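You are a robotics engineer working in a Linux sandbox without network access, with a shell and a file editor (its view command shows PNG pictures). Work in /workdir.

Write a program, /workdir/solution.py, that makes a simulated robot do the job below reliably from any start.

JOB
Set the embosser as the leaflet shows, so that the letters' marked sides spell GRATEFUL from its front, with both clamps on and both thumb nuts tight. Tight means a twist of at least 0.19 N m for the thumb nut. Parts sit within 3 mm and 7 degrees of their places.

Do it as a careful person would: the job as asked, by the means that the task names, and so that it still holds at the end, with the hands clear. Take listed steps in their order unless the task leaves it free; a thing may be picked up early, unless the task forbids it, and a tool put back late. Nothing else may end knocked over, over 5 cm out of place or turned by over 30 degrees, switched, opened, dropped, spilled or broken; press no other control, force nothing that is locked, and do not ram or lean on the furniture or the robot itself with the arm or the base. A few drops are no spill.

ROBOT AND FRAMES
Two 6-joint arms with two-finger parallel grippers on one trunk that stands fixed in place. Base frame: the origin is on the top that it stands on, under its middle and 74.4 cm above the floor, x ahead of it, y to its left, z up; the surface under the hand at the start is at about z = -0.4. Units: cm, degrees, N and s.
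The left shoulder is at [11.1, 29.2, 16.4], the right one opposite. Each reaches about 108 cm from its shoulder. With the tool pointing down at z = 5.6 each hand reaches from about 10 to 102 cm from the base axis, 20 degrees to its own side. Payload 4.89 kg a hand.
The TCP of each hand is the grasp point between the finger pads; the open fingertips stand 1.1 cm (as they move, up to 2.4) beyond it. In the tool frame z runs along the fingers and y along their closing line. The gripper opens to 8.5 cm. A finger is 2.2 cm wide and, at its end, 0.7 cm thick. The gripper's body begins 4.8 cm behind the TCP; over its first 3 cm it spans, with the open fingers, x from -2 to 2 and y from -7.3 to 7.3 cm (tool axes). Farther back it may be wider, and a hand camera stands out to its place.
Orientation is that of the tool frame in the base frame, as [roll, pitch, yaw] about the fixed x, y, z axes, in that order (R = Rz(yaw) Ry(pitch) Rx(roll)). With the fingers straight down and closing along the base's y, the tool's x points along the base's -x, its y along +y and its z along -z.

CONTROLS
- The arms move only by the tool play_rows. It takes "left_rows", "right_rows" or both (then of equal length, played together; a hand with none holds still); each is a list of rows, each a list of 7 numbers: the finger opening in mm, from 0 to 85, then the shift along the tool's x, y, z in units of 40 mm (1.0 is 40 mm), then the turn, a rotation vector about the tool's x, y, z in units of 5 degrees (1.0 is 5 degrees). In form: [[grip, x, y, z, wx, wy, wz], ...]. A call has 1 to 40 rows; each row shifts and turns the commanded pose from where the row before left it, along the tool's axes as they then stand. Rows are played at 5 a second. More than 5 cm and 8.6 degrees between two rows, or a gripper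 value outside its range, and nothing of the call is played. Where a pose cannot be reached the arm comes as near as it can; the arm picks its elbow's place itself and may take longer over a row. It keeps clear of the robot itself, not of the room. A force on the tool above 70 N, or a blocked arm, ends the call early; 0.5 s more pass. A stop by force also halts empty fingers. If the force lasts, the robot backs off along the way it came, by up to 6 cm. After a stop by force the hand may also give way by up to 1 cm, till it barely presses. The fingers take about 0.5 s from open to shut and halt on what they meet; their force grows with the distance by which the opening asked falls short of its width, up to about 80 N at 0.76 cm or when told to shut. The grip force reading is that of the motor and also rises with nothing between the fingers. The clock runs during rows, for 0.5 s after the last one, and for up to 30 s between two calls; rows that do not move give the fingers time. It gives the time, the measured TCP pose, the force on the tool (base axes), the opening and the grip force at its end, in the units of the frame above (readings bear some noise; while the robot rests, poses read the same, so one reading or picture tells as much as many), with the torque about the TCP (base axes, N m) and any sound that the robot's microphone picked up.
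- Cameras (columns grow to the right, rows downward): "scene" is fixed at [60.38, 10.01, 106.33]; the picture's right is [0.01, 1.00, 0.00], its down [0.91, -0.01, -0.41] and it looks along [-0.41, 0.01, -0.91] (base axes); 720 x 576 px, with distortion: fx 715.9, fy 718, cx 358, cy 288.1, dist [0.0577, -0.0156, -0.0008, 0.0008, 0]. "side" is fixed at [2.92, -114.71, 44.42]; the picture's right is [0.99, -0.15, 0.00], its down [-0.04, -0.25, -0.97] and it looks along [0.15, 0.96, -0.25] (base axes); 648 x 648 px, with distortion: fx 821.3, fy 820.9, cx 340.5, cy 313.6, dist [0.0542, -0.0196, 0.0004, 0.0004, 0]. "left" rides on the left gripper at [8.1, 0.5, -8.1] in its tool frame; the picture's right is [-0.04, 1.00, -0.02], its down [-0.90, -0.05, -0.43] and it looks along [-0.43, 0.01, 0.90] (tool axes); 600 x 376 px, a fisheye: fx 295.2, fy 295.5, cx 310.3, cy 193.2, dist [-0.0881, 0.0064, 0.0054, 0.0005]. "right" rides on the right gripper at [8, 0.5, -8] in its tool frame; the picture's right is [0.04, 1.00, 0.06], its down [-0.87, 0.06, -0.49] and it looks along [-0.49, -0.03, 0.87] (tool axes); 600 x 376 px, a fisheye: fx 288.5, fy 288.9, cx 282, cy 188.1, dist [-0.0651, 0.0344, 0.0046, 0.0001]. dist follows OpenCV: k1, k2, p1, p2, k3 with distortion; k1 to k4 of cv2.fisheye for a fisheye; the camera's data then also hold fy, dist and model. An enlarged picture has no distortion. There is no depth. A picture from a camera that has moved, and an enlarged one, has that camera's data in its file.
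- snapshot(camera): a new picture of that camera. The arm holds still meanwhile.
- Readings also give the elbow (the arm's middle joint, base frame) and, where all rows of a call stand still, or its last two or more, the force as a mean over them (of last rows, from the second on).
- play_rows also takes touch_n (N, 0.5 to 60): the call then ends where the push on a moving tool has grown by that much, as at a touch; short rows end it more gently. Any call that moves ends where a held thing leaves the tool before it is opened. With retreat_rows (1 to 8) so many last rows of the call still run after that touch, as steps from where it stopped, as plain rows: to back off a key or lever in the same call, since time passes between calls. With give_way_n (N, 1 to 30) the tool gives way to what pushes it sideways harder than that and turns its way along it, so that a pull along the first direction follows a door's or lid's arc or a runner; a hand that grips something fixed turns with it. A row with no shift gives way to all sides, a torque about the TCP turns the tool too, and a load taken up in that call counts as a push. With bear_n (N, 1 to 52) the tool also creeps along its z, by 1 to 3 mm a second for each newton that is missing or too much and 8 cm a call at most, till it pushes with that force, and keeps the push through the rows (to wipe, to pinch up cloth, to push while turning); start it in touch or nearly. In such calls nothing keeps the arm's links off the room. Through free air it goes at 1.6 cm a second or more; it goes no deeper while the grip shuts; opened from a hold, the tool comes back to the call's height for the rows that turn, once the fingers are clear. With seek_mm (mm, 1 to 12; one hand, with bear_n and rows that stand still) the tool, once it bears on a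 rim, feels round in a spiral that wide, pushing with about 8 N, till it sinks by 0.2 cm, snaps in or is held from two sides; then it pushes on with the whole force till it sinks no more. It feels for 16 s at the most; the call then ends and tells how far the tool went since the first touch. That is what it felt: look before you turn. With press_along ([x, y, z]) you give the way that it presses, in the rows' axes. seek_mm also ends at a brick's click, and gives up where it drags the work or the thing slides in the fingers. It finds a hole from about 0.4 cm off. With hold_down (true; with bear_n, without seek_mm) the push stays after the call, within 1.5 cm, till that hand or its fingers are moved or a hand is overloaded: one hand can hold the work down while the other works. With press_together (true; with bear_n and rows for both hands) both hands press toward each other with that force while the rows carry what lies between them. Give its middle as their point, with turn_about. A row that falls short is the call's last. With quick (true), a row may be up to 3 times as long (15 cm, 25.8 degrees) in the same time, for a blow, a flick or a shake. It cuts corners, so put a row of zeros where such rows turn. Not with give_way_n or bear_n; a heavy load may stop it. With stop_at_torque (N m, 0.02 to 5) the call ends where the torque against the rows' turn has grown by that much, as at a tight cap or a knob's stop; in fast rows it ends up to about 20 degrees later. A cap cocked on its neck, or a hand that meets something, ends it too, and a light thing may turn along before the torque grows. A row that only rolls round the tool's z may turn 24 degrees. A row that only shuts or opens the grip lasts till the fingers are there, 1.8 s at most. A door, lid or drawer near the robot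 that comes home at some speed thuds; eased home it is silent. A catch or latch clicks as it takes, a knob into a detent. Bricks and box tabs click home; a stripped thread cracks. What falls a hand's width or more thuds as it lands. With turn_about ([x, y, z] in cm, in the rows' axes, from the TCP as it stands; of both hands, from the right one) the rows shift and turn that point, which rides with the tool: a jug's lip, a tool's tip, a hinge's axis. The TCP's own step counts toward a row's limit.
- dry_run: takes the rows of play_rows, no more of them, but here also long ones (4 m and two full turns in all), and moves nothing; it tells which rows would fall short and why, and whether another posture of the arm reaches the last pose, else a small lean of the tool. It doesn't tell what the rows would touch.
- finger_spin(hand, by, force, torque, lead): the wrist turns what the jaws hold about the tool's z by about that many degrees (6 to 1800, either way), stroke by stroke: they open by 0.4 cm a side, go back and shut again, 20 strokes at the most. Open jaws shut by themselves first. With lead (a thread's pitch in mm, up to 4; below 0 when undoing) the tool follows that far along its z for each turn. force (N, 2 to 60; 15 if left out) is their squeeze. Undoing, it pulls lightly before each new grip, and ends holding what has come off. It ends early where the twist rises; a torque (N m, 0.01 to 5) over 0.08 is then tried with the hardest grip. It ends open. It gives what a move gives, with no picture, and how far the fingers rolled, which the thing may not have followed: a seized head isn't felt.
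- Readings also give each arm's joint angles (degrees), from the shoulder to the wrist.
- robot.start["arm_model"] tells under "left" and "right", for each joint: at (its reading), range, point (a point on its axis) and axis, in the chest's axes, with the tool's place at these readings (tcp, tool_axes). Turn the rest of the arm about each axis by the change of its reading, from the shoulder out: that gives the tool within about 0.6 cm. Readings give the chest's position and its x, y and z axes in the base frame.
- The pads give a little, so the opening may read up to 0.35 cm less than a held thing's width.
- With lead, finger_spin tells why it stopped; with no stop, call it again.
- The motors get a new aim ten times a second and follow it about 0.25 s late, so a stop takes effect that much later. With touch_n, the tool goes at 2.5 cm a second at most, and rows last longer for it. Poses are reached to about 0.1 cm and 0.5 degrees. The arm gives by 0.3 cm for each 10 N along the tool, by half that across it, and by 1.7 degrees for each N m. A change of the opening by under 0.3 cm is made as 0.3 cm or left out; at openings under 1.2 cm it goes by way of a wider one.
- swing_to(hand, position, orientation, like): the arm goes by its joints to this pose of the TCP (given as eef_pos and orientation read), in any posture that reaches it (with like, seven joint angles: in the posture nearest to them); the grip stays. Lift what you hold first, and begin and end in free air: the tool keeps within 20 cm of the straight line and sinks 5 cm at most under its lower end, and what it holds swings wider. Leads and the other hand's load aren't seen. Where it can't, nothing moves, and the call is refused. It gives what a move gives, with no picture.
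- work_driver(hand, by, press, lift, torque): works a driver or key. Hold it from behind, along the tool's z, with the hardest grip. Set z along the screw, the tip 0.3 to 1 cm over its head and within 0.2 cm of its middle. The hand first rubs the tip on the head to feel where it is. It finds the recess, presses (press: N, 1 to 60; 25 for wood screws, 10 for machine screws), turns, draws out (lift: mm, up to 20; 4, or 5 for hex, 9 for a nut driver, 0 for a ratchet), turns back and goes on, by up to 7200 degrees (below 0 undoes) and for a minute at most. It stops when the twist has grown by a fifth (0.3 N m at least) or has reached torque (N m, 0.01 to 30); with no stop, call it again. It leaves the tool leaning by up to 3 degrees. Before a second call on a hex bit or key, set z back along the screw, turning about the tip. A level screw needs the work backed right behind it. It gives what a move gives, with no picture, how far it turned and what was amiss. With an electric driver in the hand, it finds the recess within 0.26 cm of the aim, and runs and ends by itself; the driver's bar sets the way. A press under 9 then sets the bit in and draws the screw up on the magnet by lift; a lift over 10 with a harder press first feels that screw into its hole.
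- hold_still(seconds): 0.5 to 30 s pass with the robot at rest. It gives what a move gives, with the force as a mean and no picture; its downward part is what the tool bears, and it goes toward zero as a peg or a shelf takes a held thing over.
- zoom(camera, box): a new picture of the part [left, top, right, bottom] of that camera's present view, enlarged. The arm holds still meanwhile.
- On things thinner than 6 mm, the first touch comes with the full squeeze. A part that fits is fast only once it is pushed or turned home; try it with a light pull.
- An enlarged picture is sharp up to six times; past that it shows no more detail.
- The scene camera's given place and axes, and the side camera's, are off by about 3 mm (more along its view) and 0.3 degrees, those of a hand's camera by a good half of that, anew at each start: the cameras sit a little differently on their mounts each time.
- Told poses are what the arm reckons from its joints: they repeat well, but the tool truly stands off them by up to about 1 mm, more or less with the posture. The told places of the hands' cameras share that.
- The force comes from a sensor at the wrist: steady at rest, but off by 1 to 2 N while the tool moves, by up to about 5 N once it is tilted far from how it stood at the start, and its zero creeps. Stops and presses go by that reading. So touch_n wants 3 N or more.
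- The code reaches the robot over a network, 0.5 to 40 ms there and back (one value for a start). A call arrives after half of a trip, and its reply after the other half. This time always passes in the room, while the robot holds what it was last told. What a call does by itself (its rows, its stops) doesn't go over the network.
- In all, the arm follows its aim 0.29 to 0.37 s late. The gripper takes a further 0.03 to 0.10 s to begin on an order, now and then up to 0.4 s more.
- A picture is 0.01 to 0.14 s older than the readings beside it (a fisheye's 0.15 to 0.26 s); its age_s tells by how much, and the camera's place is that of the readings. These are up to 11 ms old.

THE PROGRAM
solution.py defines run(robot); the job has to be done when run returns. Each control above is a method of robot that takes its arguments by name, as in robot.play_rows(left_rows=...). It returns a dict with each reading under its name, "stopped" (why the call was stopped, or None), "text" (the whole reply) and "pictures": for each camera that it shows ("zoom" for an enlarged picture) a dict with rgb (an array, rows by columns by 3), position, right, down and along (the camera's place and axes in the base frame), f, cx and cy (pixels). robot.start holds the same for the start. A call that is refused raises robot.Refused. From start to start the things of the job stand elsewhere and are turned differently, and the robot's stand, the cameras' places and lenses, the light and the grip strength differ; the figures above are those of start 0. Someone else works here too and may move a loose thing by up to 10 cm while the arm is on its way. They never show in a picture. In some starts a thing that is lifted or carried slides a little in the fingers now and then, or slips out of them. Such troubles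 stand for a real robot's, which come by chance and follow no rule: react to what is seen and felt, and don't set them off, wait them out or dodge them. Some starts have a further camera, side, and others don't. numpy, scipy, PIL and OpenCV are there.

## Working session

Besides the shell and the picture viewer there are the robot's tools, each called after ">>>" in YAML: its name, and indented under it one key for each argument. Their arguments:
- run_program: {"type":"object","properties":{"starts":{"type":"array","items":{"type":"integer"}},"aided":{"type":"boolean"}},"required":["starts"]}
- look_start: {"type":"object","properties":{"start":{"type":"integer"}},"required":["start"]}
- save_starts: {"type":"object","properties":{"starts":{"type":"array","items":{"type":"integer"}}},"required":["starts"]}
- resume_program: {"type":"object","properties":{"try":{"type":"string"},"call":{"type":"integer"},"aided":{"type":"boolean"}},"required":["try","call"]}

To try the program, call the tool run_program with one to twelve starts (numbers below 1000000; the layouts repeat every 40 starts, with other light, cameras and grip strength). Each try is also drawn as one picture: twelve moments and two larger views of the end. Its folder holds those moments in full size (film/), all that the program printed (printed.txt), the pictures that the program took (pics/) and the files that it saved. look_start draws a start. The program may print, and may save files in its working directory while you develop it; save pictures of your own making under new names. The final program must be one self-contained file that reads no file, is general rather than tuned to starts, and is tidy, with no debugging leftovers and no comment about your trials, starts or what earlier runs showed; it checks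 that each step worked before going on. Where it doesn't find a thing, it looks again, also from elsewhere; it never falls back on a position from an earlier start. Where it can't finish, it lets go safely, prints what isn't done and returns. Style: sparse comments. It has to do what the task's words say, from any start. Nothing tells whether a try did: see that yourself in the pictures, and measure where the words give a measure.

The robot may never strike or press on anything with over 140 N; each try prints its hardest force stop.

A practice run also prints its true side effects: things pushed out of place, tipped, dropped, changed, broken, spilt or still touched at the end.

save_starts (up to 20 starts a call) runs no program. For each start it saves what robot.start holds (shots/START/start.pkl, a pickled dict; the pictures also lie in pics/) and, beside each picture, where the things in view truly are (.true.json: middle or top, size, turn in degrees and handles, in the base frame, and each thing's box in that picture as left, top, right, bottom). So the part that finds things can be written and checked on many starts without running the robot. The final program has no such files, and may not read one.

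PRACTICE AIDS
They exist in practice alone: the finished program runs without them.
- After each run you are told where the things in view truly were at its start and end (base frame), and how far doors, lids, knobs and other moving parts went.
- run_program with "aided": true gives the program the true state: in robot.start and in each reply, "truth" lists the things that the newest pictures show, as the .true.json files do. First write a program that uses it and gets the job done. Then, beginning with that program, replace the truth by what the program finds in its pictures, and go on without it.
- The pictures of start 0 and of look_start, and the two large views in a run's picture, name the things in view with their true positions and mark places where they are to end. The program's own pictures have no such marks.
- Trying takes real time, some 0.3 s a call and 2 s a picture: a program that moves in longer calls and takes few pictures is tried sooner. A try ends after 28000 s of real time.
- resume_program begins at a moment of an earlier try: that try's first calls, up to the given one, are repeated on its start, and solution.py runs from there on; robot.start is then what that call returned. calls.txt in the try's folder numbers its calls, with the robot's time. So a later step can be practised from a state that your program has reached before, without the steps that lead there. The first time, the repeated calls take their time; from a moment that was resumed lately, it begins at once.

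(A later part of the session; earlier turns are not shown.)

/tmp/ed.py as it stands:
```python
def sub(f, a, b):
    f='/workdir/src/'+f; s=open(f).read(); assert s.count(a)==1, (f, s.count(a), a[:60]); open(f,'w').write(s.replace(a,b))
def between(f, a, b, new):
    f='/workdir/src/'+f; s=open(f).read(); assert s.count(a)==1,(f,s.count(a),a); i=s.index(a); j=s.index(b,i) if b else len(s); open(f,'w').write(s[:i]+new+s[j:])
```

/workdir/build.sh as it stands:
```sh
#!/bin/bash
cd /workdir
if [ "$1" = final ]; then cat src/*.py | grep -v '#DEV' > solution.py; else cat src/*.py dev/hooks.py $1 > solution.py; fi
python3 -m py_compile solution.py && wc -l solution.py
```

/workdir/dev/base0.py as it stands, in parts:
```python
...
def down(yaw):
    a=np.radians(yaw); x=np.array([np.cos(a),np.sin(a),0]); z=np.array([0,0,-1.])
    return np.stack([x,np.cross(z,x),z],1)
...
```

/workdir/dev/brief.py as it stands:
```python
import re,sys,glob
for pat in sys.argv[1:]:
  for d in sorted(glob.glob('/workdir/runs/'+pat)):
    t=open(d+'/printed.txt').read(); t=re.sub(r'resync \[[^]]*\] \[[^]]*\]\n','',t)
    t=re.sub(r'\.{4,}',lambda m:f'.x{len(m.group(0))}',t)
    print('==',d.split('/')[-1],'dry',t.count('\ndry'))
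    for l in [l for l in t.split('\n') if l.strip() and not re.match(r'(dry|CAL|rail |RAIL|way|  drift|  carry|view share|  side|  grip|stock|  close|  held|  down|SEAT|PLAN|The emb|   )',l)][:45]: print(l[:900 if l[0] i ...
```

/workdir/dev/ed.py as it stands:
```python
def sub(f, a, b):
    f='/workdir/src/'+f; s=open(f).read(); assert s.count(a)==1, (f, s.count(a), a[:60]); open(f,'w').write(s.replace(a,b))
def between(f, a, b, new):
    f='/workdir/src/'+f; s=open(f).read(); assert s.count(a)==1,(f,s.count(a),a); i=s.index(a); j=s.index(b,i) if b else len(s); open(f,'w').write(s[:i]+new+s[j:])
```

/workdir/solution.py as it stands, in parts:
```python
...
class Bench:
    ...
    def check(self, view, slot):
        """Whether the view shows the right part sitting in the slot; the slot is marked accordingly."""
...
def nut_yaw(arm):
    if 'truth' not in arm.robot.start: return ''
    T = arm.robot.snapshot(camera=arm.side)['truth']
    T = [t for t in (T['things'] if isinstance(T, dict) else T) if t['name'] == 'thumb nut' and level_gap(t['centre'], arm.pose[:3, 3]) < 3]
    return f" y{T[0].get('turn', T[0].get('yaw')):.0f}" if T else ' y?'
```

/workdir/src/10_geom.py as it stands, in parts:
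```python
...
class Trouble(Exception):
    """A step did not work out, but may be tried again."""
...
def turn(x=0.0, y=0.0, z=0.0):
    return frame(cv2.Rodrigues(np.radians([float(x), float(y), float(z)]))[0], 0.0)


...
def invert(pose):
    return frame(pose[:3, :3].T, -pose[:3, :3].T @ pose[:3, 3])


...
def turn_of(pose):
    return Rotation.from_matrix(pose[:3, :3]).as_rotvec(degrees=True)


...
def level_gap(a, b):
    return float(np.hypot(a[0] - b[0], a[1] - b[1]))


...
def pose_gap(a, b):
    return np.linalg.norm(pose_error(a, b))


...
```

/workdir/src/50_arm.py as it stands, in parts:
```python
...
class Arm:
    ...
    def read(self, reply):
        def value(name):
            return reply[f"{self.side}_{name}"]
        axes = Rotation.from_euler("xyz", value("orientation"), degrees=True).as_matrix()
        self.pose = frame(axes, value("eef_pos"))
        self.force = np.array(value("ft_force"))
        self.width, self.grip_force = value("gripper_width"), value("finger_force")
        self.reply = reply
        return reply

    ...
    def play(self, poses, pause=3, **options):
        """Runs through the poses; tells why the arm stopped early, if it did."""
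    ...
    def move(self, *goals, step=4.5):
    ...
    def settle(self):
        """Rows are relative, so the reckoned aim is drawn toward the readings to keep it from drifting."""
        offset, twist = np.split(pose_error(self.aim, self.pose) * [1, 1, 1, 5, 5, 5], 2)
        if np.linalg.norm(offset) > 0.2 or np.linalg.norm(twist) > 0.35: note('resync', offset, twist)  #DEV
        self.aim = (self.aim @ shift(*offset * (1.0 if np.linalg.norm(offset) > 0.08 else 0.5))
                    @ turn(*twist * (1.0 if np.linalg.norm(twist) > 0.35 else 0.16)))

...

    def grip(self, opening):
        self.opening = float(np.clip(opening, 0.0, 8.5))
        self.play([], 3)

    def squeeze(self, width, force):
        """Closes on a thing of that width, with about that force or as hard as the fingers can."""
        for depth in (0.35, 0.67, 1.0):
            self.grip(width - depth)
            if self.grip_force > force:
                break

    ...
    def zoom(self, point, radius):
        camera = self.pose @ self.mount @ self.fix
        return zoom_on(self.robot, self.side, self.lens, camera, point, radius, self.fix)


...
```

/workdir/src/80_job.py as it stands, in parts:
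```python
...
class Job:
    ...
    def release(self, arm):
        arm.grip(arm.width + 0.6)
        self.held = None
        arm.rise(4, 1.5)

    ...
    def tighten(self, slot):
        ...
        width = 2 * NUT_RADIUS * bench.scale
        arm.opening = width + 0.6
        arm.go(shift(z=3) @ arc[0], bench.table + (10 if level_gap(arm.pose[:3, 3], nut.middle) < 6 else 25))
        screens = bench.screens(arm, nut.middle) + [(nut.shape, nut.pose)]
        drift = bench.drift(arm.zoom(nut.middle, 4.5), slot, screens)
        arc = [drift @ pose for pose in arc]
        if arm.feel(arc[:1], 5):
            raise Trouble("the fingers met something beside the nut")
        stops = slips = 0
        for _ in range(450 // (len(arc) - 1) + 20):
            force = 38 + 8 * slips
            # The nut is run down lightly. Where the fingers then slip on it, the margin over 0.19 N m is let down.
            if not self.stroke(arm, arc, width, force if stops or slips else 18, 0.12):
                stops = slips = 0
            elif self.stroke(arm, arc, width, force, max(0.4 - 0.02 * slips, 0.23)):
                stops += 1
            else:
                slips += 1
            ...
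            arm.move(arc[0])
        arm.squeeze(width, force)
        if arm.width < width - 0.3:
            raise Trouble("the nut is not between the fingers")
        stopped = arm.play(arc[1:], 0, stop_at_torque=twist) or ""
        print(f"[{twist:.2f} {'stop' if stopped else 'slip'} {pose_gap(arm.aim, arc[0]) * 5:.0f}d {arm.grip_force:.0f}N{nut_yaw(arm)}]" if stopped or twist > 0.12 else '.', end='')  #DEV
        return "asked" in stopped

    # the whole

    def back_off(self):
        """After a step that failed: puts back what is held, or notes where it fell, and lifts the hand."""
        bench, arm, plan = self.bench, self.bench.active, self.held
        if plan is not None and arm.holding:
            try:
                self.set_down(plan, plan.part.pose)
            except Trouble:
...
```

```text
truly, at the start (base frame, cm): letter g stamp middle [33.4, 22.4, 1.4], turned 120.0 degrees; letter r stamp middle [36.4, 24.9, 1.4], turned 176.0 degrees; letter a stamp middle [29.6, 23.0, 1.4], turned -18.0 degrees; letter t stamp middle [18.4, -15.2, 1.4], turned -126.0 degrees; letter e stamp middle [43.5, 29.4, 1.4], turned -109.0 degrees; letter f stamp middle [38.5, 20.7, 1.4], turned 139.0 degrees; letter u stamp middle [37.1, 31.2, 1.4], turned 60.0 degrees; letter l stamp middle [32.6, 32.2, 1.4], turned 30.0 degrees; end clamp middle [22.2, -16.6, 1.2], turned -137.0 degrees; end clamp middle [24.6, -22.0, 1.2], turned 33.0 degrees; thumb nut middle [22.1, -10.1, 0.7], turned -177.0 degrees; thumb nut middle [14.2, -17.8, 0.7], turned 101.0 degrees; leaflet middle [61.4, -7.8, 13.5], turned -92.0 degrees; bead jar middle [63.1, 27.9, 4.7], turned 28.0 degrees; letter p stamp middle [40.6, 24.6, 1.4], turned -110.0 degrees; type tray middle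 [36.1, 26.2, 0.2], turned -110.0 degrees
truly, at the end (base frame, cm): letter g stamp middle [34.0, 5.9, 2.5], turned -92.0 degrees; letter r stamp middle [33.9, 4.2, 2.5], turned -92.0 degrees; letter a stamp middle [33.8, 2.4, 2.5], turned -92.0 degrees; letter t stamp middle [33.8, 0.6, 2.5], turned -92.0 degrees; letter e stamp middle [33.7, -0.9, 2.5], turned -92.0 degrees; letter f stamp middle [33.6, -2.4, 2.5], turned -92.0 degrees; letter u stamp middle [33.6, -3.9, 2.5], turned -93.0 degrees; letter l stamp middle [33.5, -5.5, 2.5], turned -92.0 degrees; end clamp middle [33.4, -9.0, 2.3], turned 88.0 degrees; end clamp middle [34.1, 9.5, 2.3], turned -92.0 degrees; thumb nut middle [33.3, -10.4, 2.8], turned 63.0 degrees; thumb nut middle [34.2, 10.8, 2.8], turned -106.0 degrees
                                                                                                                                                                                                                                                                                                                                                                                                                                                                                                                                                                                                                                                                                                                                                                                                                                                                                                                                                                                                                                                                                                                                                                                                                                                                                                                                                                                                                                                                                                                                                                                                                                                        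                                                                                                                                                                                                                                                                                                                                                                                                                                                                                                                                                                                                                                                                                                                                                                                                                                                                                                               MISSING [] troubles 0 cpu 42

start 51: the program ran to its end; ended at 1193 s after 757 calls; force stops 0; side effects: none; picture: runs/035_start51/film.png
truly, at the start (base frame, cm): letter g stamp middle [24.9, 25.6, 1.2], turned 9.0 degrees; letter r stamp middle [26.0, 29.0, 1.2], turned -21.0 degrees; letter a stamp middle [21.2, 24.4, 1.2], turned -117.0 degrees; letter t stamp middle [18.1, -30.0, 1.1], turned -56.0 degrees; letter e stamp middle [32.2, 32.8, 1.2], turned -119.0 degrees; letter f stamp middle [30.1, 24.0, 1.2], turned -132.0 degrees; letter u stamp middle [27.8, 33.8, 1.2], turned 139.0 degrees; letter l stamp middle [22.0, 35.8, 1.2], turned -47.0 degrees; end clamp middle [24.6, -29.9, 0.9], turned 132.0 degrees; end clamp middle [29.7, -27.2, 0.9], turned 100.0 degrees; thumb nut middle [19.2, -25.8, 0.4], turned 81.0 degrees; thumb nut middle [21.0, -34.5,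 0.4], turned -53.0 degrees; pen pot middle [53.8, 37.2, 4.2], turned 21.0 degrees; leaflet middle [58.5, 0.2, 12.0], turned -78.0 degrees; letter p stamp middle [30.8, 28.5, 1.0], turned -99.0 degrees; type tray middle [25.7, 29.3, -0.1], turned -99.0 degrees
truly, at the end (base frame, cm): letter g stamp middle [31.4, 7.0, 2.4], turned -82.0 degrees; letter r stamp middle [31.7, 5.2, 2.4], turned -82.0 degrees; letter a stamp middle [32.0, 3.3, 2.4], turned -82.0 degrees; letter t stamp middle [32.2, 1.5, 2.4], turned -82.0 degrees; letter e stamp middle [32.5, -0.1, 2.4], turned -81.0 degrees; letter f stamp middle [32.7, -1.6, 2.4], turned -81.0 degrees; letter u stamp middle [33.0, -3.2, 2.4], turned -81.0 degrees; letter l stamp middle [33.2, -4.8, 2.4], turned -82.0 degrees; end clamp middle [30.9, 10.7, 2.2], turned -82.0 degrees; end clamp middle [33.7, -8.3, 2.2], turned 99.0 degrees; thumb nut middle [30.7, 12.1, 2.6], turned -99.0 degrees; thumb nut middle [33.9, -9.7, 2.6], turned -66.0 degrees
                                                                                                                                                                                                                                                                                                                                                                                                                                                                                                                                                                                                                                                                                                                                                                                                                                                                                                                                                                                                                                                                                                                                                                                                                                                                                                                                                                                                                             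                                                                                                                                                                                                                                                                                                                                                                                                                                                                                                                                                                                                                                                                                                                                                                                                                                                                                                                                                                                                                                                                                                                                          MISSING [] troubles 1 cpu 46

start 53: the program ran to its end; ended at 1164 s after 734 calls; force stops 0; side effects: none; picture: runs/035_start53/film.png
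truly, at the start (base frame, cm): letter g stamp middle [37.9, 18.5, 1.1], turned -104.0 degrees; letter r stamp middle [39.0, 24.4, 1.1], turned -15.0 degrees; letter a stamp middle [34.3, 19.8, 1.1], turned 28.0 degrees; letter t stamp middle [33.6, -31.1, 1.2], turned 96.0 degrees; letter e stamp middle [45.4, 28.6, 1.1], turned -117.0 degrees; letter f stamp middle [42.8, 17.9, 1.1], turned -67.0 degrees; letter u stamp middle [39.1, 29.2, 1.1], turned 161.0 degrees; letter l stamp middle [35.0, 28.0, 1.1], turned -56.0 degrees; end clamp middle [38.3, -28.9, 0.9], turned -16.0 degrees; end clamp middle [44.4, -29.9, 0.9], turned 104.0 degrees; thumb nut middle [33.4, -24.4, 0.5], turned -80.0 degrees; thumb nut middle [33.7, -36.4, 0.5], turned -49.0 degrees; leaflet middle [61.5, -1.9, 11.8], turned -88.0 degrees; letter p stamp middle [44.4, 22.9, 1.1], turned -96.0 degrees; type tray middle [39.6, 23.4, -0.1], turned -96.0 degrees; letter k stamp middle [34.7, 24.0, 1.1], turned -96.0 degrees
truly, at the end (base frame, cm): letter g stamp middle [32.1, 1.7, 2.3], turned -88.0 degrees; letter r stamp middle [32.3, 0.0, 2.3], turned -88.0 degrees; letter a stamp middle [32.3, -1.9, 2.3], turned -88.0 degrees; letter t stamp middle [32.4, -3.6, 2.3], turned -88.0 degrees; letter e stamp middle [32.4, -5.2, 2.3], turned -88.0 degrees; letter f stamp middle [32.4, -6.6, 2.3], turned -88.0 degrees; letter u stamp middle [32.5, -8.2, 2.3], turned -88.0 degrees; letter l stamp middle [32.6, -9.8, 2.3], turned -88.0 degrees; end clamp middle [32.0, 5.3, 2.1], turned -88.0 degrees; end clamp middle [32.6, -13.1, 2.1], turned 92.0 degrees; thumb nut middle [32.0, 6.7, 2.5], turned -36.0 degrees; thumb nut middle [32.7, -14.5, 2.5], turned 28.0 degrees
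                                                                                                                                                                                                                                                                                                                                                                                                                                                                                                                                                                                                                                                                                                                                                                                                                                                                                                                                                                                                                                                                                                                                                                                                                                                                                                                                                                                                                                                                                                                                                                                                                                                                                                                                                                                                                                                                                                                                                                                                                                                                                                                                                                                                                                                                                                                                                                                                                                                                                                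                                                                       MISSING [] troubles 0 cpu 45

start 54: the program ran to its end; ended at 1367 s after 827 calls; force stops 0; side effects: none; picture: runs/035_start54/film.png
truly, at the start (base frame, cm): letter g stamp middle [35.6, 19.7, 1.5], turned -64.0 degrees; letter r stamp middle [35.8, 23.2, 1.5], turned -51.0 degrees; letter a stamp middle [31.9, 16.6, 1.5], turned -152.0 degrees; letter t stamp middle [27.2, -27.2, 1.5], turned -99.0 degrees; letter e stamp middle [37.7, 29.9, 1.5], turned 63.0 degrees; letter f stamp middle [41.9, 19.4, 1.5], turned -160.0 degrees; letter u stamp middle [34.6, 28.6, 1.5], turned -39.0 degrees; letter l stamp middle [29.5, 28.8, 1.5], turned -163.0 degrees; end clamp middle [33.6, -27.4, 1.3], turned 71.0 degrees; end clamp middle [38.1, -28.3, 1.3], turned 92.0 degrees; thumb nut middle [27.7, -21.9, 0.9], turned 125.0 degrees; thumb nut middle [26.2, -32.5, 0.9], turned -132.0 degrees; leaflet middle [60.2, -4.2, 14.1], turned -97.0 degrees; letter p stamp middle [39.3, 25.2, 1.6], turned -73.0 degrees; bead jar middle [49.4, 40.3, 4.9], turned -128.0 degrees; clamp tray middle [32.7, -27.0, 0.4], turned -93.0 degrees
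truly, at the end (base frame, cm): letter g stamp middle [35.1, 2.3, 2.5], turned -97.0 degrees; letter r stamp middle [34.9, 0.7, 2.5], turned -97.0 degrees; letter a stamp middle [34.7, -1.0, 2.5], turned -97.0 degrees; letter t stamp middle [34.5, -2.6, 2.5], turned -97.0 degrees; letter e stamp middle [34.3, -4.0, 2.5], turned -97.0 degrees; letter f stamp middle [34.2, -5.3, 2.5], turned -97.0 degrees; letter u stamp middle [34.0, -6.8, 2.5], turned -97.0 degrees; letter l stamp middle [33.8, -8.2, 2.5], turned -97.0 degrees; end clamp middle [33.4, -11.5, 2.3], turned 83.0 degrees; end clamp middle [35.5, 5.6, 2.3], turned -97.0 degrees; thumb nut middle [35.6, 6.9, 2.7], turned -32.0 degrees; thumb nut middle [33.3, -12.7, 2.7], turned -128.0 degrees
                                                                                                                                                                                                                                                                                                                                                                                                                                                                                                                                                                                                                                                                                                                                                                                                                                                                                                                                                                                                                                                                                                                                                                                                                                                                                                                                                                                                                                                                                                                                                                                                                                                                                               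                                                                                                                                                                                                                                                                                                                                                                                                                                                                                                                                                                                                                                                                                                                                                                                                                                                                        MISSING [] troubles 0 cpu 42

start 55: the program ran to its end; ended at 1183 s after 775 calls; force stops 0; side effects: none; picture: runs/035_start55/film.png
truly, at the start (base frame, cm): letter g stamp middle [20.2, 19.8, 1.0], turned -25.0 degrees; letter r stamp middle [21.0, 23.9, 1.0], turned 13.0 degrees; letter a stamp middle [14.6, 20.2, 1.0], turned 13.0 degrees; letter t stamp middle [16.5, -25.3, 1.0], turned -19.0 degrees; letter e stamp middle [27.1, 28.5, 1.0], turned 71.0 degrees; letter f stamp middle [25.1, 19.3, 1.0], turned -24.0 degrees; letter u stamp middle [22.3, 29.0, 1.0], turned 132.0 degrees; letter l stamp middle [17.3, 30.0, 1.0], turned 92.0 degrees; end clamp middle [20.5, -21.9, 0.8], turned 115.0 degrees; end clamp middle [24.5, -17.3, 0.8], turned 161.0 degrees; thumb nut middle [13.2, -21.7, 0.3], turned 73.0 degrees; thumb nut middle [19.2, -28.2, 0.3], turned 64.0 degrees; leaflet middle [53.6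, 5.2, 12.6], turned -85.0 degrees; letter p stamp middle [25.2, 23.5, 1.1], turned -97.0 degrees
truly, at the end (base frame, cm): letter g stamp middle [30.2, 3.3, 2.1], turned -79.0 degrees; letter r stamp middle [30.5, 1.6, 2.1], turned -79.0 degrees; letter a stamp middle [30.8, -0.2, 2.1], turned -79.0 degrees; letter t stamp middle [31.2, -1.9, 2.1], turned -79.0 degrees; letter e stamp middle [31.6, -3.4, 2.1], turned -78.0 degrees; letter f stamp middle [31.8, -4.8, 2.1], turned -78.0 degrees; letter u stamp middle [32.2, -6.3, 2.1], turned -78.0 degrees; letter l stamp middle [32.5, -7.7, 2.1], turned -78.0 degrees; end clamp middle [33.1, -11.0, 1.9], turned 102.0 degrees; end clamp middle [29.5, 6.7, 1.9], turned -78.0 degrees; thumb nut middle [29.2, 8.0, 2.4], turned 86.0 degrees; thumb nut middle [33.4, -12.4, 2.4], turned 88.0 degrees
                                                                                                                                                                                                                                                                                                                                                                                                                                                                                                                                                                                                                                                                                                                                                                                                                                                                                                                                                                                                                                                                                                                                                                                                                                                                                                                                                                                                                                                                                                                                                                                               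                                                                                                                                                                                                                                                                                                                                                                                                                                                                                                                                                                                                                                                                                                                                                                                                                                                                                                                                                                        MISSING [] troubles 1 cpu 43

start 56: the program ran to its end; ended at 1299 s after 866 calls; force stops 0; side effects: none; picture: runs/035_start56/film.png
truly, at the start (base frame, cm): letter g stamp middle [20.6, 19.3, 1.5], turned 34.0 degrees; letter r stamp middle [19.9, 23.2, 1.5], turned 86.0 degrees; letter a stamp middle [16.2, 19.3, 1.5], turned 51.0 degrees; letter t stamp middle [21.9, -31.0, 1.5], turned -47.0 degrees; letter e stamp middle [27.2, 29.0, 1.5], turned 73.0 degrees; letter f stamp middle [26.5, 17.4, 1.5], turned -81.0 degrees; letter u stamp middle [20.5, 30.0, 1.5], turned 166.0 degrees; letter l stamp middle [15.7, 30.4, 1.5], turned 46.0 degrees; end clamp middle [26.4, -30.3, 1.3], turned 114.0 degrees; end clamp middle [31.2, -31.9, 1.3], turned 67.0 degrees; thumb nut middle [20.0, -26.0, 0.8], turned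 -140.0 degrees; thumb nut middle [21.8, -35.6, 0.8], turned 79.0 degrees; bead jar middle [40.7, 19.3, 4.7], turned 129.0 degrees; leaflet middle [52.9, -15.6, 12.9], turned -88.0 degrees; letter p stamp middle [25.8, 23.6, 1.4], turned -91.0 degrees; pen pot middle [51.4, -54.9, 4.6], turned -76.0 degrees
truly, at the end (base frame, cm): letter g stamp middle [30.2, 0.5, 2.7], turned -88.0 degrees; letter r stamp middle [30.3, -1.3, 2.7], turned -88.0 degrees; letter a stamp middle [30.3, -3.2, 2.7], turned -88.0 degrees; letter t stamp middle [30.4, -5.0, 2.7], turned -88.0 degrees; letter e stamp middle [30.4, -6.5, 2.7], turned -88.0 degrees; letter f stamp middle [30.5, -8.0, 2.7], turned -88.0 degrees; letter u stamp middle [30.5, -9.8, 2.7], turned -88.0 degrees; letter l stamp middle [30.5, -11.4, 2.7], turned -88.0 degrees; end clamp middle [30.7, -14.8, 2.5], turned 92.0 degrees; end clamp middle [30.1, 4.2, 2.5], turned -88.0 degrees; thumb nut middle [30.1, 5.6, 2.9], turned 159.0 degrees; thumb nut middle [30.7, -16.3, 2.9], turned 17.0 degrees
                                                                                                                                                                                                                                                                                                                                                                                                                                                                                                                                                                                                                                                                                                                                                                                                                                                                                                                                                                                                                                                                                                                                                                                                                                                                                                                                                                          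                                                                                                                                                                                                                                                                                                                                                                                                                                                                                                                                                                                                                                                                                                                                                                                                                                                                                                                                                                                                                                                                                                                                                                                             MISSING [] troubles 0 cpu 51

start 59: the program ran to its end; ended at 1265 s after 791 calls; force stops 0; side effects: none; picture: runs/035_start59/film.png
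truly, at the start (base frame, cm): letter g stamp middle [24.5, 21.2, 1.4], turned -170.0 degrees; letter r stamp middle [26.3, 27.3, 1.4], turned -78.0 degrees; letter a stamp middle [20.1, 24.8, 1.4], turned -128.0 degrees; letter t stamp middle [29.2, -31.0, 1.4], turned -24.0 degrees; letter e stamp middle [34.0, 29.9, 1.4], turned 165.0 degrees; letter f stamp middle [29.5, 21.0, 1.4], turned 173.0 degrees; letter u stamp middle [29.9, 31.5, 1.4], turned 156.0 degrees; letter l stamp middle [25.9, 34.9, 1.4], turned 27.0 degrees; end clamp middle [33.8, -31.2, 1.2], turned -76.0 degrees; end clamp middle [38.0, -32.4, 1.2], turned 113.0 degrees; thumb nut middle [27.8, -25.9, 0.7], turned 172.0 degrees; thumb nut middle [28.8, -35.1, 0.7], turned -24.0 degrees; bead jar middle [52.6, -42.5, 4.7], turned 73.0 degrees; leaflet middle [58.0, -0.4, 13.2], turned -91.0 degrees; pen pot middle [56.2, 35.5, 4.5], turned -19.0 degrees; letter p stamp middle [32.3, 24.9, 1.4], turned -114.0 degrees
truly, at the end (base frame, cm): letter g stamp middle [30.6, 2.8, 2.5], turned -90.0 degrees; letter r stamp middle [30.6, 1.0, 2.5], turned -91.0 degrees; letter a stamp middle [30.6, -0.8, 2.5], turned -91.0 degrees; letter t stamp middle [30.5, -2.5, 2.5], turned -91.0 degrees; letter e stamp middle [30.6, -4.1, 2.5], turned -91.0 degrees; letter f stamp middle [30.5, -5.5, 2.5], turned -91.0 degrees; letter u stamp middle [30.5, -7.1, 2.5], turned -90.0 degrees; letter l stamp middle [30.5, -8.7, 2.5], turned -91.0 degrees; end clamp middle [30.6, 6.4, 2.3], turned -90.0 degrees; end clamp middle [30.5, -12.0, 2.3], turned 90.0 degrees; thumb nut middle [30.4, -13.4, 2.8], turned 14.0 degrees; thumb nut middle [30.6, 7.7, 2.8], turned 176.0 degrees
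                                                                                                                                                                                                                                                                                                                                                                                                                                                                                                                                                                                                                                                                                                                                                                                                                                                                                                                                                                                                                                                                                                                                                                                                                                                                                                                                                                                                                                                                                                                                                                                                                                                                                                                                                                                                                                                                                                                                                                                                                                                                                                                                                                                                                                                                                                                                                                                                                                                                                                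                                                                       MISSING [] troubles 1 cpu 45
```

```bash
cd /workdir; python3 dev/brief.py '035_*' | grep -v eased | cut -c1-420
```

```text
== 035_start40 dry 0
TURN left thumb nut left 11 0.0
.x25[0.12 stop 42d 32N][0.40 stop 8d 67N][0.12 stop 1d 69N][0.40 stop 1d 68N][0.12 stop 0d 68N][0.40 stop 1d 68N][last 2 True]
TURN right thumb nut left 11 0.0
.x25[0.12 stop 33d 27N][0.40 stop 6d 68N][0.12 stop 4d 68N][0.40 stop 0d 69N][0.12 stop 7d 69N][0.40 stop 7d 67N][last 2 True]
== 035_start41 dry 0
TURN left thumb nut left 11 0.0
.x30[0.12 stop 14d 35N][0.40 stop 13d 73N][0.12 stop 3d 74N][0.40 stop 0d 74N][0.12 stop 1d 74N][0.40 stop 1d 74N][last 2 True]
TURN right thumb nut left 11 0.0
.x30[0.12 stop 19d 35N][0.40 stop 4d 74N][0.12 stop 1d 75N][0.40 stop 14d 74N][0.12 stop 0d 73N][0.40 stop 0d 72N][last 2 True]
== 035_start44 dry 0
TURN left thumb nut left 11 0.0
.x28[0.12 stop 15d 19N][0.40 stop 26d 32N][0.12 stop 0d 34N][0.40 stop 0d 35N][0.12 stop 0d 34N][0.40 slip 80d 34N][0.12 stop 0d 34N][0.38 stop 2d 34N][last 4 False]
TURN right thumb nut left 11 0.0
.x28[0.12 stop 4d 21N][0.40 stop 36d 34N][0.12 stop 1d 34N][0.40 stop 4d 34N][0.12 stop 1d 35N][0.40 stop 4d 35N][last 2 False]
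== 035_start48 dry 0
TURN left thumb nut left 11 0.0
.x22[0.12 stop 64d 17N][0.40 stop 14d 39N][0.12 stop 0d 40N][0.40 stop 16d 37N][0.12 stop 0d 40N][0.40 stop 18d 38N][last 2 False]
TURN right thumb nut left 11 0.0
.x22[0.12 stop 48d 21N][0.40 stop 26d 38N][0.12 stop 0d 39N][0.40 stop 0d 40N][0.12 stop 0d 40N][0.40 slip 80d 40N][0.12 stop 1d 52N][0.38 stop 0d 51N][last 4 False]
== 035_start49 dry 0
TURN left thumb nut left 11 0.0
.x25[0.12 stop 63d 23N][0.40 stop 30d 44N][0.12 stop 1d 48N][0.40 stop 12d 42N][0.12 stop 0d 49N][0.40 stop 12d 47N][last 2 False]
TURN right thumb nut left 11 0.0
.x25[0.12 stop 62d 22N][0.40 stop 24d 40N][0.12 stop 0d 43N][0.40 stop 0d 50N][0.12 stop 0d 42N][0.40 stop 0d 44N][last 2 False]
== 035_start50 dry 0
TURN left thumb nut left 11 0.0
.x29[0.12 stop 9d 22N][0.40 stop 10d 37N][0.12 stop 1d 37N][0.40 stop 9d 36N][0.12 stop 8d 36N][0.40 stop 11d 36N][last 2 False]
TURN right thumb nut left 11 0.0
.x28[0.12 stop 72d 22N][0.40 slip 80d 35N][0.12 stop 1d 37N][0.38 stop 24d 36N][0.12 stop 0d 38N][0.38 stop 23d 35N][0.12 stop 0d 36N][0.38 stop 23d 36N][last 4 False]
== 035_start51 dry 15
letter E: the part is no longer where it was seen
TURN left thumb nut left 11 0.0
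.x23[0.12 stop 47d 19N][0.40 stop 14d 46N][0.12 stop 8d 44N][0.40 stop 0d 44N][0.12 stop 3d 49N][0.40 stop 8d 50N][last 2 True]
TURN right thumb nut left 11 0.0
.x23[0.12 stop 47d 20N][0.40 stop 14d 47N][0.12 stop 0d 43N][0.40 stop 4d 48N][0.12 stop 1d 48N][0.40 stop 1d 50N][last 2 True]
== 035_start53 dry 0
TURN left thumb nut right 11 0.0
.x26[0.12 stop 22d 43N][0.40 stop 6d 44N][0.12 stop 0d 46N][0.40 stop 0d 44N][0.12 stop 0d 43N][0.40 stop 0d 91N][last 2 True]
TURN right thumb nut right 11 0.0
.x26[0.12 stop 23d 43N][0.40 stop 6d 46N][0.12 stop 0d 42N][0.40 stop 2d 43N][0.12 stop 0d 43N][0.40 stop 0d 42N][last 2 True]
== 035_start54 dry 0
TURN left thumb nut right 11 0.0
.x32[0.12 stop 33d 23N][0.40 stop 10d 58N][0.12 stop 0d 58N][0.40 stop 2d 57N][0.12 stop 1d 57N][0.40 stop 10d 55N][last 2 False]
TURN right thumb nut left 9 0.0
.x40[0.12 stop 30d 26N][0.40 stop 15d 57N][0.12 stop 0d 58N][0.40 stop 1d 56N][0.12 stop 1d 56N][0.40 stop 10d 57N][last 2 False]
== 035_start55 dry 0
letter E: the part is no longer where it was seen
TURN left thumb nut left 11 0.0
.x27[0.12 stop 41d 24N][0.40 stop 14d 39N][0.12 stop 1d 40N][0.40 stop 11d 40N][0.12 stop 2d 40N][0.40 stop 11d 38N][last 2 False]
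TURN right thumb nut left 11 0.0
.x27[0.12 stop 35d 24N][0.40 stop 13d 41N][0.12 stop 1d 40N][0.40 stop 8d 39N][0.12 stop 1d 40N][0.40 stop 8d 39N][last 2 False]
== 035_start56 dry 36
spots 19,5 20,-3 20,-11 40,11 38,30 51,14 34,17 37,38 39,0 40,-8 45,32 14,-17 55,21 20,39 finals 24
DETOUR letter L right [0.0, 0.0, 2.7] lean 0.0 0.0 open 0.9 cost -1.017 -0.857 [18.62, 4.91, -0.27] [0.0, 0.0, 1.0]
  set down [0.07, 0.04, -0.07, -0.02, 0.02, 0.05] [-0.3, -0.5, 0.6]
TURN left thumb nut left 11 0.0
.x26[0.12 stop 45d 22N][0.40 stop 13d 43N][0.12 stop 0d 42N][0.40 stop 0d 41N][0.12 stop 0d 41N][0.40 stop 8d 41N][last 2 True]
TURN right thumb nut left 11 0.0
.x26[0.12 stop 40d 21N][0.40 stop 14d 43N][0.12 stop 2d 41N][0.40 stop 2d 41N][0.12 stop 2d 41N][0.40 stop 2d 41N][last 2 True]
== 035_start59 dry 0
STOP stopped in row 5 (right hand): the held thing left the tool; the commanded pose is now the measured one [-0.04, -0.02, -0.0, 0.02, 0.0, -0.02] [21.26, 21.61, 8.9] ['time: 195.1']
letter A: the right arm did not get there: stopped in row 5 (right hand): the held thing left the tool; the commanded pose is now the measured one
TURN left thumb nut left 11 0.0
.x27[0.12 stop 56d 24N][0.40 stop 17d 50N][0.12 stop 5d 48N][0.40 stop 0d 46N][0.12 stop 1d 52N][0.40 stop 0d 52N][last 2 False]
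TURN right thumb nut left 11 0.0
.x27[0.12 stop 58d 21N][0.40 stop 6d 52N][0.12 stop 0d 51N][0.40 stop 3d 51N][0.12 stop 1d 51N][0.40 stop 4d 52N][last 2 False]
```

View /workdir/runs/035_start40/film.png

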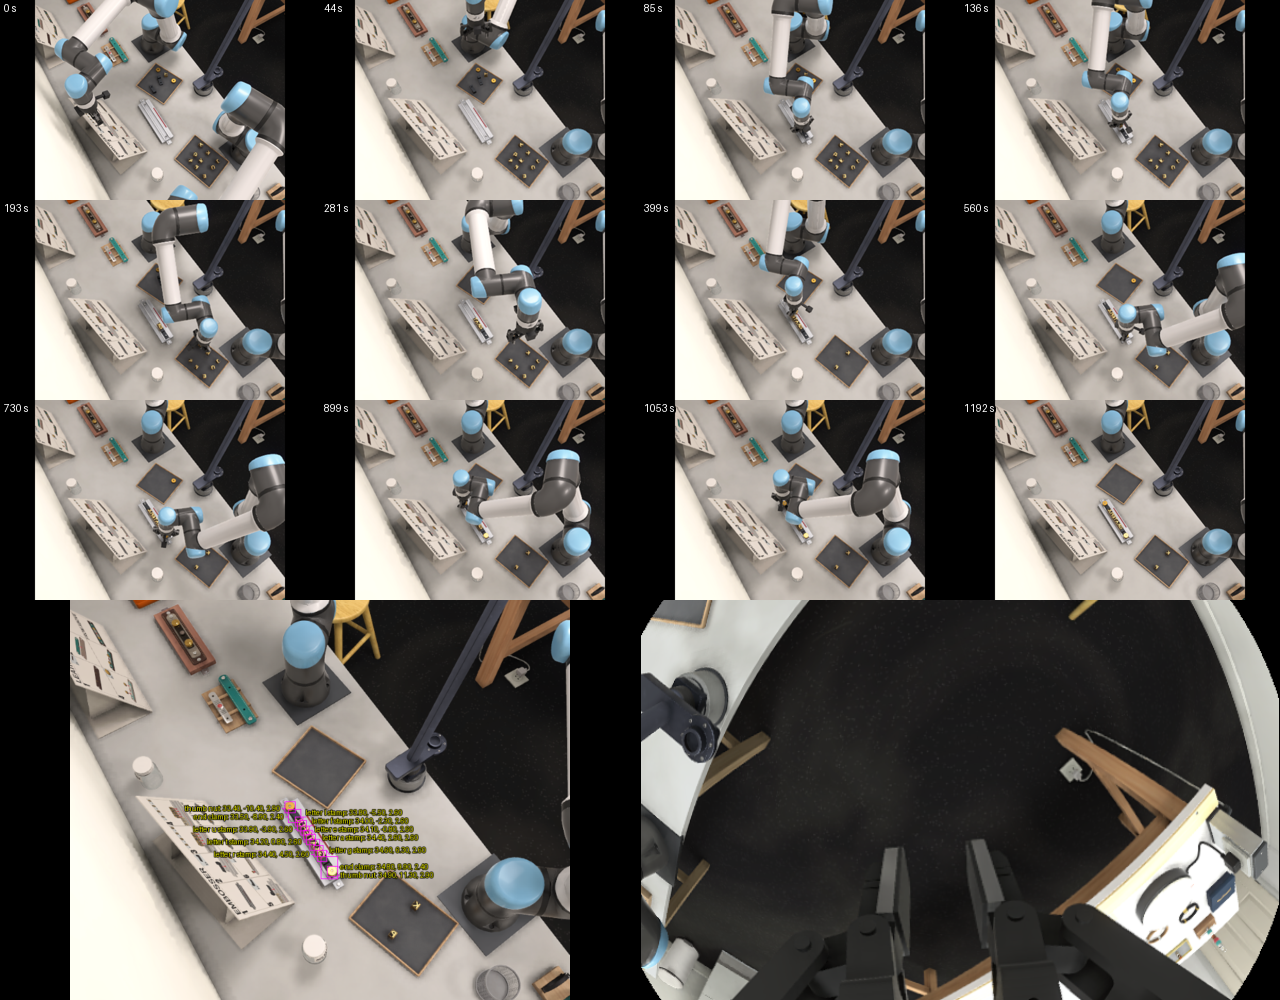

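```bash
cd /workdir && cp -r src src_v2c && cp solution.py /tmp/sol_035.py && python3 - <<'EOF'
exec(open('/workdir/dev/ed.py').read())
s = open('src/80_job.py').read()
a = s.index("        stops = slips = 0\n        for _")
b = s.index("    # the whole")
new = '''        seated, wanted = False, 2.4 * TIGHT
        for _ in range(450 // (len(arc) - 1) + 15):
            rest = self.regrip(arm, arc, width, 45 if seated else 18)
            if not seated:
                seated = arm.play(arc[1:], 0, stop_at_torque=0.12) is not None
                print(f"[seat {pose_gap(arm.aim, arc[0]) * 5:.0f}d{nut_yaw(arm)}]" if seated else '.', end='')  #DEV
                continue
            twist = arm.wind(arc, rest, wanted)
            print(f"[{twist:.2f}/{wanted:.2f} {pose_gap(arm.aim, arc[0]) * 5:.0f}d {arm.grip_force:.0f}N{nut_yaw(arm)}]", end='')  #DEV
            if twist >= wanted:
                slot.tight = True
                break
            # Where the fingers slip on the nut, the margin is let down.
            seated = twist > 0.1
            wanted = max(0.85 * twist, wanted - 0.12 * seated, 1.05 * TIGHT)
        self.release(arm)
        print(nut_yaw(arm))  #DEV
        if not bench.check(arm.zoom(nut.middle, 4.5), slot) or not slot.tight:
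            raise Trouble("the nut did not get tight")

    @staticmethod
    def regrip(arm, arc, width, force):
        """Grips the nut anew at the arc's beginning; gives the twist that was read with open fingers."""
        arm.grip(width + 0.6)
        arm.play([pose for pose in arc[::-1] if pose_gap(pose, arc[0]) < pose_gap(arm.aim, arc[0]) - 0.3] or arc[:1], 2)
        arm.settle()
        if level_gap(arm.aim[:3, 3], arc[0][:3, 3]) > 0.05:
            arm.move(arc[0])
        rest = arm.twist
        arm.squeeze(width, force)
        if arm.width < width - 0.3:
            raise Trouble("the nut is not between the fingers")
        return rest

'''
open('src/80_job.py', 'w').write(s[:a] + new + s[b:])
sub('50_arm.py', '''        self.force = np.array(value("ft_force"))
''', '''        self.force, self.twist = np.array(value("ft_force")), value("ft_torque")[2]
''')
sub('50_arm.py', '''    def grip(self, opening):''', '''    def wind(self, arc, rest, wanted):
        """Turns along the arc in small steps until the twist, read at rest, is as wanted; gives the greatest one."""
        readings, greatest = [0.0, 0.0], 0.0
        for start, end in zip(arc, arc[1:]):
            for pose in (start @ turn(*turn_of(invert(start) @ end) / 2), end):
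                self.play([pose], 2)
                readings.append(self.twist - rest)
                print(f" {readings[-1]:.2f}{more(self, rest)}", end='')  #DEV
                greatest = max(greatest, np.mean(readings[-3:]))
                if greatest >= wanted:
                    return greatest
        return greatest

    def grip(self, opening):''')
EOF
grep -n "WORD\b" src/*.py | head; sed -n 1,40p src/40_models.py; cat src/10_geom.py | head -60
```

```text
src/40_models.py:8:WORD = "GRATEFUL"
src/45_finder.py:148:            if likeness > needed and part.score > (0.55 if part.kind in WORD and likeness < 0.93 else 0.4):
src/70_bench.py:23:    widths = np.array([WIDTHS[letter] for letter in WORD])
src/70_bench.py:24:    gap = (2 * row - widths.sum()) / (len(WORD) + 1)
src/70_bench.py:27:            *(Slot(f"letter {letter}", letter, x) for letter, x in zip(WORD, middles)),


# ---------------------------------------------------------------- the embosser and its parts
# Sizes are nominal; one scale, measured on the rail, applies to all of them.
# Rail: x runs to the right as seen from the front, z = 0 is the channel's floor.
# Letter: the marked side and the top of the glyph face -y. Clamp: the hole is at the origin, the block at +x.

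WORD = "GRATEFUL"
WIDTHS = {"G": 1.85, "R": 1.65, "A": 1.95, "T": 1.55, "E": 1.45, "F": 1.35, "U": 1.75, "L": 1.25,
          "P": 1.55, "K": 1.65}
GLYPHS = {  # outlines in tenths of a millimetre, with the metal on their left; a slash starts a hole
    "G": "-70,-29 -50,-52 -23,-67 23,-73 41,-70 73,-60 74,-31 26,-46 -10,-43 -26,-34 -38,-20 -44,0 -39,19 "
         "-25,34 -10,43 20,47 44,43 45,23 15,23 15,-3 77,-3 77,60 45,70 12,73 -22,67 -51,52 -70,30 -77,0",
    "R": "-67,-73 -4,-71 20,-59 29,-48 33,-28 25,-7 12,4 25,17 67,73 28,73 -6,27 -16,17 -35,14 -35,73 -67,73 "
         "/ -35,-47 -35,-13 -13,-15 -3,-21 0,-32 -6,-43 -14,-46",
    "A": "-82,73 -11,-73 11,-73 82,73 49,73 28,32 -28,32 -49,73 / 16,6 0,-25 -16,6",
    "T": "-62,-73 62,-73 62,-46 15,-46 15,73 -15,73 -15,-46 -62,-46",
    "E": "-55,-73 54,-73 54,-46 -21,-46 -21,-14 51,-14 51,13 -21,13 -21,46 55,46 55,73 -55,73",
    "F": "52,-73 52,-46 -16,-46 -16,-17 52,-17 52,10 -16,10 -16,73 -52,73 -52,-73",
    "U": "-73,-73 -40,-73 -39,27 -25,41 0,47 25,41 39,27 40,-73 73,-73 73,15 68,39 53,58 29,69 0,73 -29,69 "
         "-53,58 -68,39 -73,15",
    "L": "-48,-73 -18,-73 -18,46 48,46 48,73 -48,73",
    "P": "25,-70 45,-60 56,-47 60,-31 56,-12 45,1 24,11 -24,14 -24,73 -60,73 -60,-73 0,-73 / -24,-46 -24,-13 "
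         "8,-14 21,-23 22,-36 12,-45",
    "K": "-64,-67 -37,-67 -37,-17 14,-67 50,-67 -12,-3 64,67 24,67 -37,12 -37,67 -64,67",
}
HALF_DEPTH = 0.9
LETTER_HEIGHT = 2.45
FACE_HEIGHT = 2.6
LABEL_Z = 1.7
TONGUE_HEIGHT = 1.0
BLOCK_START, BLOCK_END, BLOCK_HEIGHT = 2.52, 4.0, 2.2
NUT_RADIUS, NUT_HEIGHT = 1.29, 1.25
STUD_X, STUD_HEIGHT = 10.505, 2.145
RAIL_HEIGHT, WALL_HEIGHT = 1.58, 0.786
RAIL_HALF = np.array([12.5, 3.48])
STRIPE_LENGTH, STRIPE_Y = 13.04, -2.794
TRAY_FLOOR, TRAY_RIM = 0.43, 1.05


"""Sets the embosser: clamp, G R A T E F U L, clamp, two thumb nuts. Units are cm and degrees."""
import functools
import itertools
from collections import Counter
from dataclasses import dataclass, replace

import cv2
import numpy as np
from scipy import ndimage
from scipy.spatial.transform import Rotation

UP = np.array([0.0, 0.0, 1.0])
YELLOW = np.array([0.5, 0.5, -1.0])


class Trouble(Exception):
    """A step did not work out, but may be tried again."""


class Lost(Exception):
    """The job cannot go on."""


# ---------------------------------------------------------------- geometry

def unit(v):
    return v / (np.linalg.norm(v, axis=-1, keepdims=True) + 1e-12)


def wrap(angle):
    return (angle + 180.0) % 360.0 - 180.0


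def heading(v):
    return np.degrees(np.arctan2(v[1], v[0]))


def toward(angle):
    return np.array([np.cos(np.radians(angle)), np.sin(np.radians(angle)), 0.0])


def frame(axes, origin):
    pose = np.eye(4)
    pose[:3, :3], pose[:3, 3] = axes, origin
    return pose


def shift(x=0.0, y=0.0, z=0.0):
    return frame(np.eye(3), [x, y, z])


def turn(x=0.0, y=0.0, z=0.0):
    return frame(cv2.Rodrigues(np.radians([float(x), float(y), float(z)]))[0], 0.0)


def nudges(xs=(0,), ys=(0,), zs=(0,)):
    return [shift(*step) for step in itertools.product(xs, ys, zs)]


def invert(pose):
```

```bash
cd /workdir && python3 - <<'EOF'
exec(open('/workdir/dev/ed.py').read())
sub('40_models.py', 'WORD = "GRATEFUL"\n', 'WORD = "GRATEFUL"\nTIGHT = 0.19    # N m\n')
EOF
cat >> dev/hooks.py <<'EOF'
def more(arm, rest): return nut_yaw(arm).replace(' ', '')
EOF
cat > /tmp/x.py <<'EOF'
_slots = list_slots
def list_slots(): return [s for s in _slots() if s.name.startswith('left')]
EOF
./build.sh /tmp/x.py
```

```text
1997 solution.py
```

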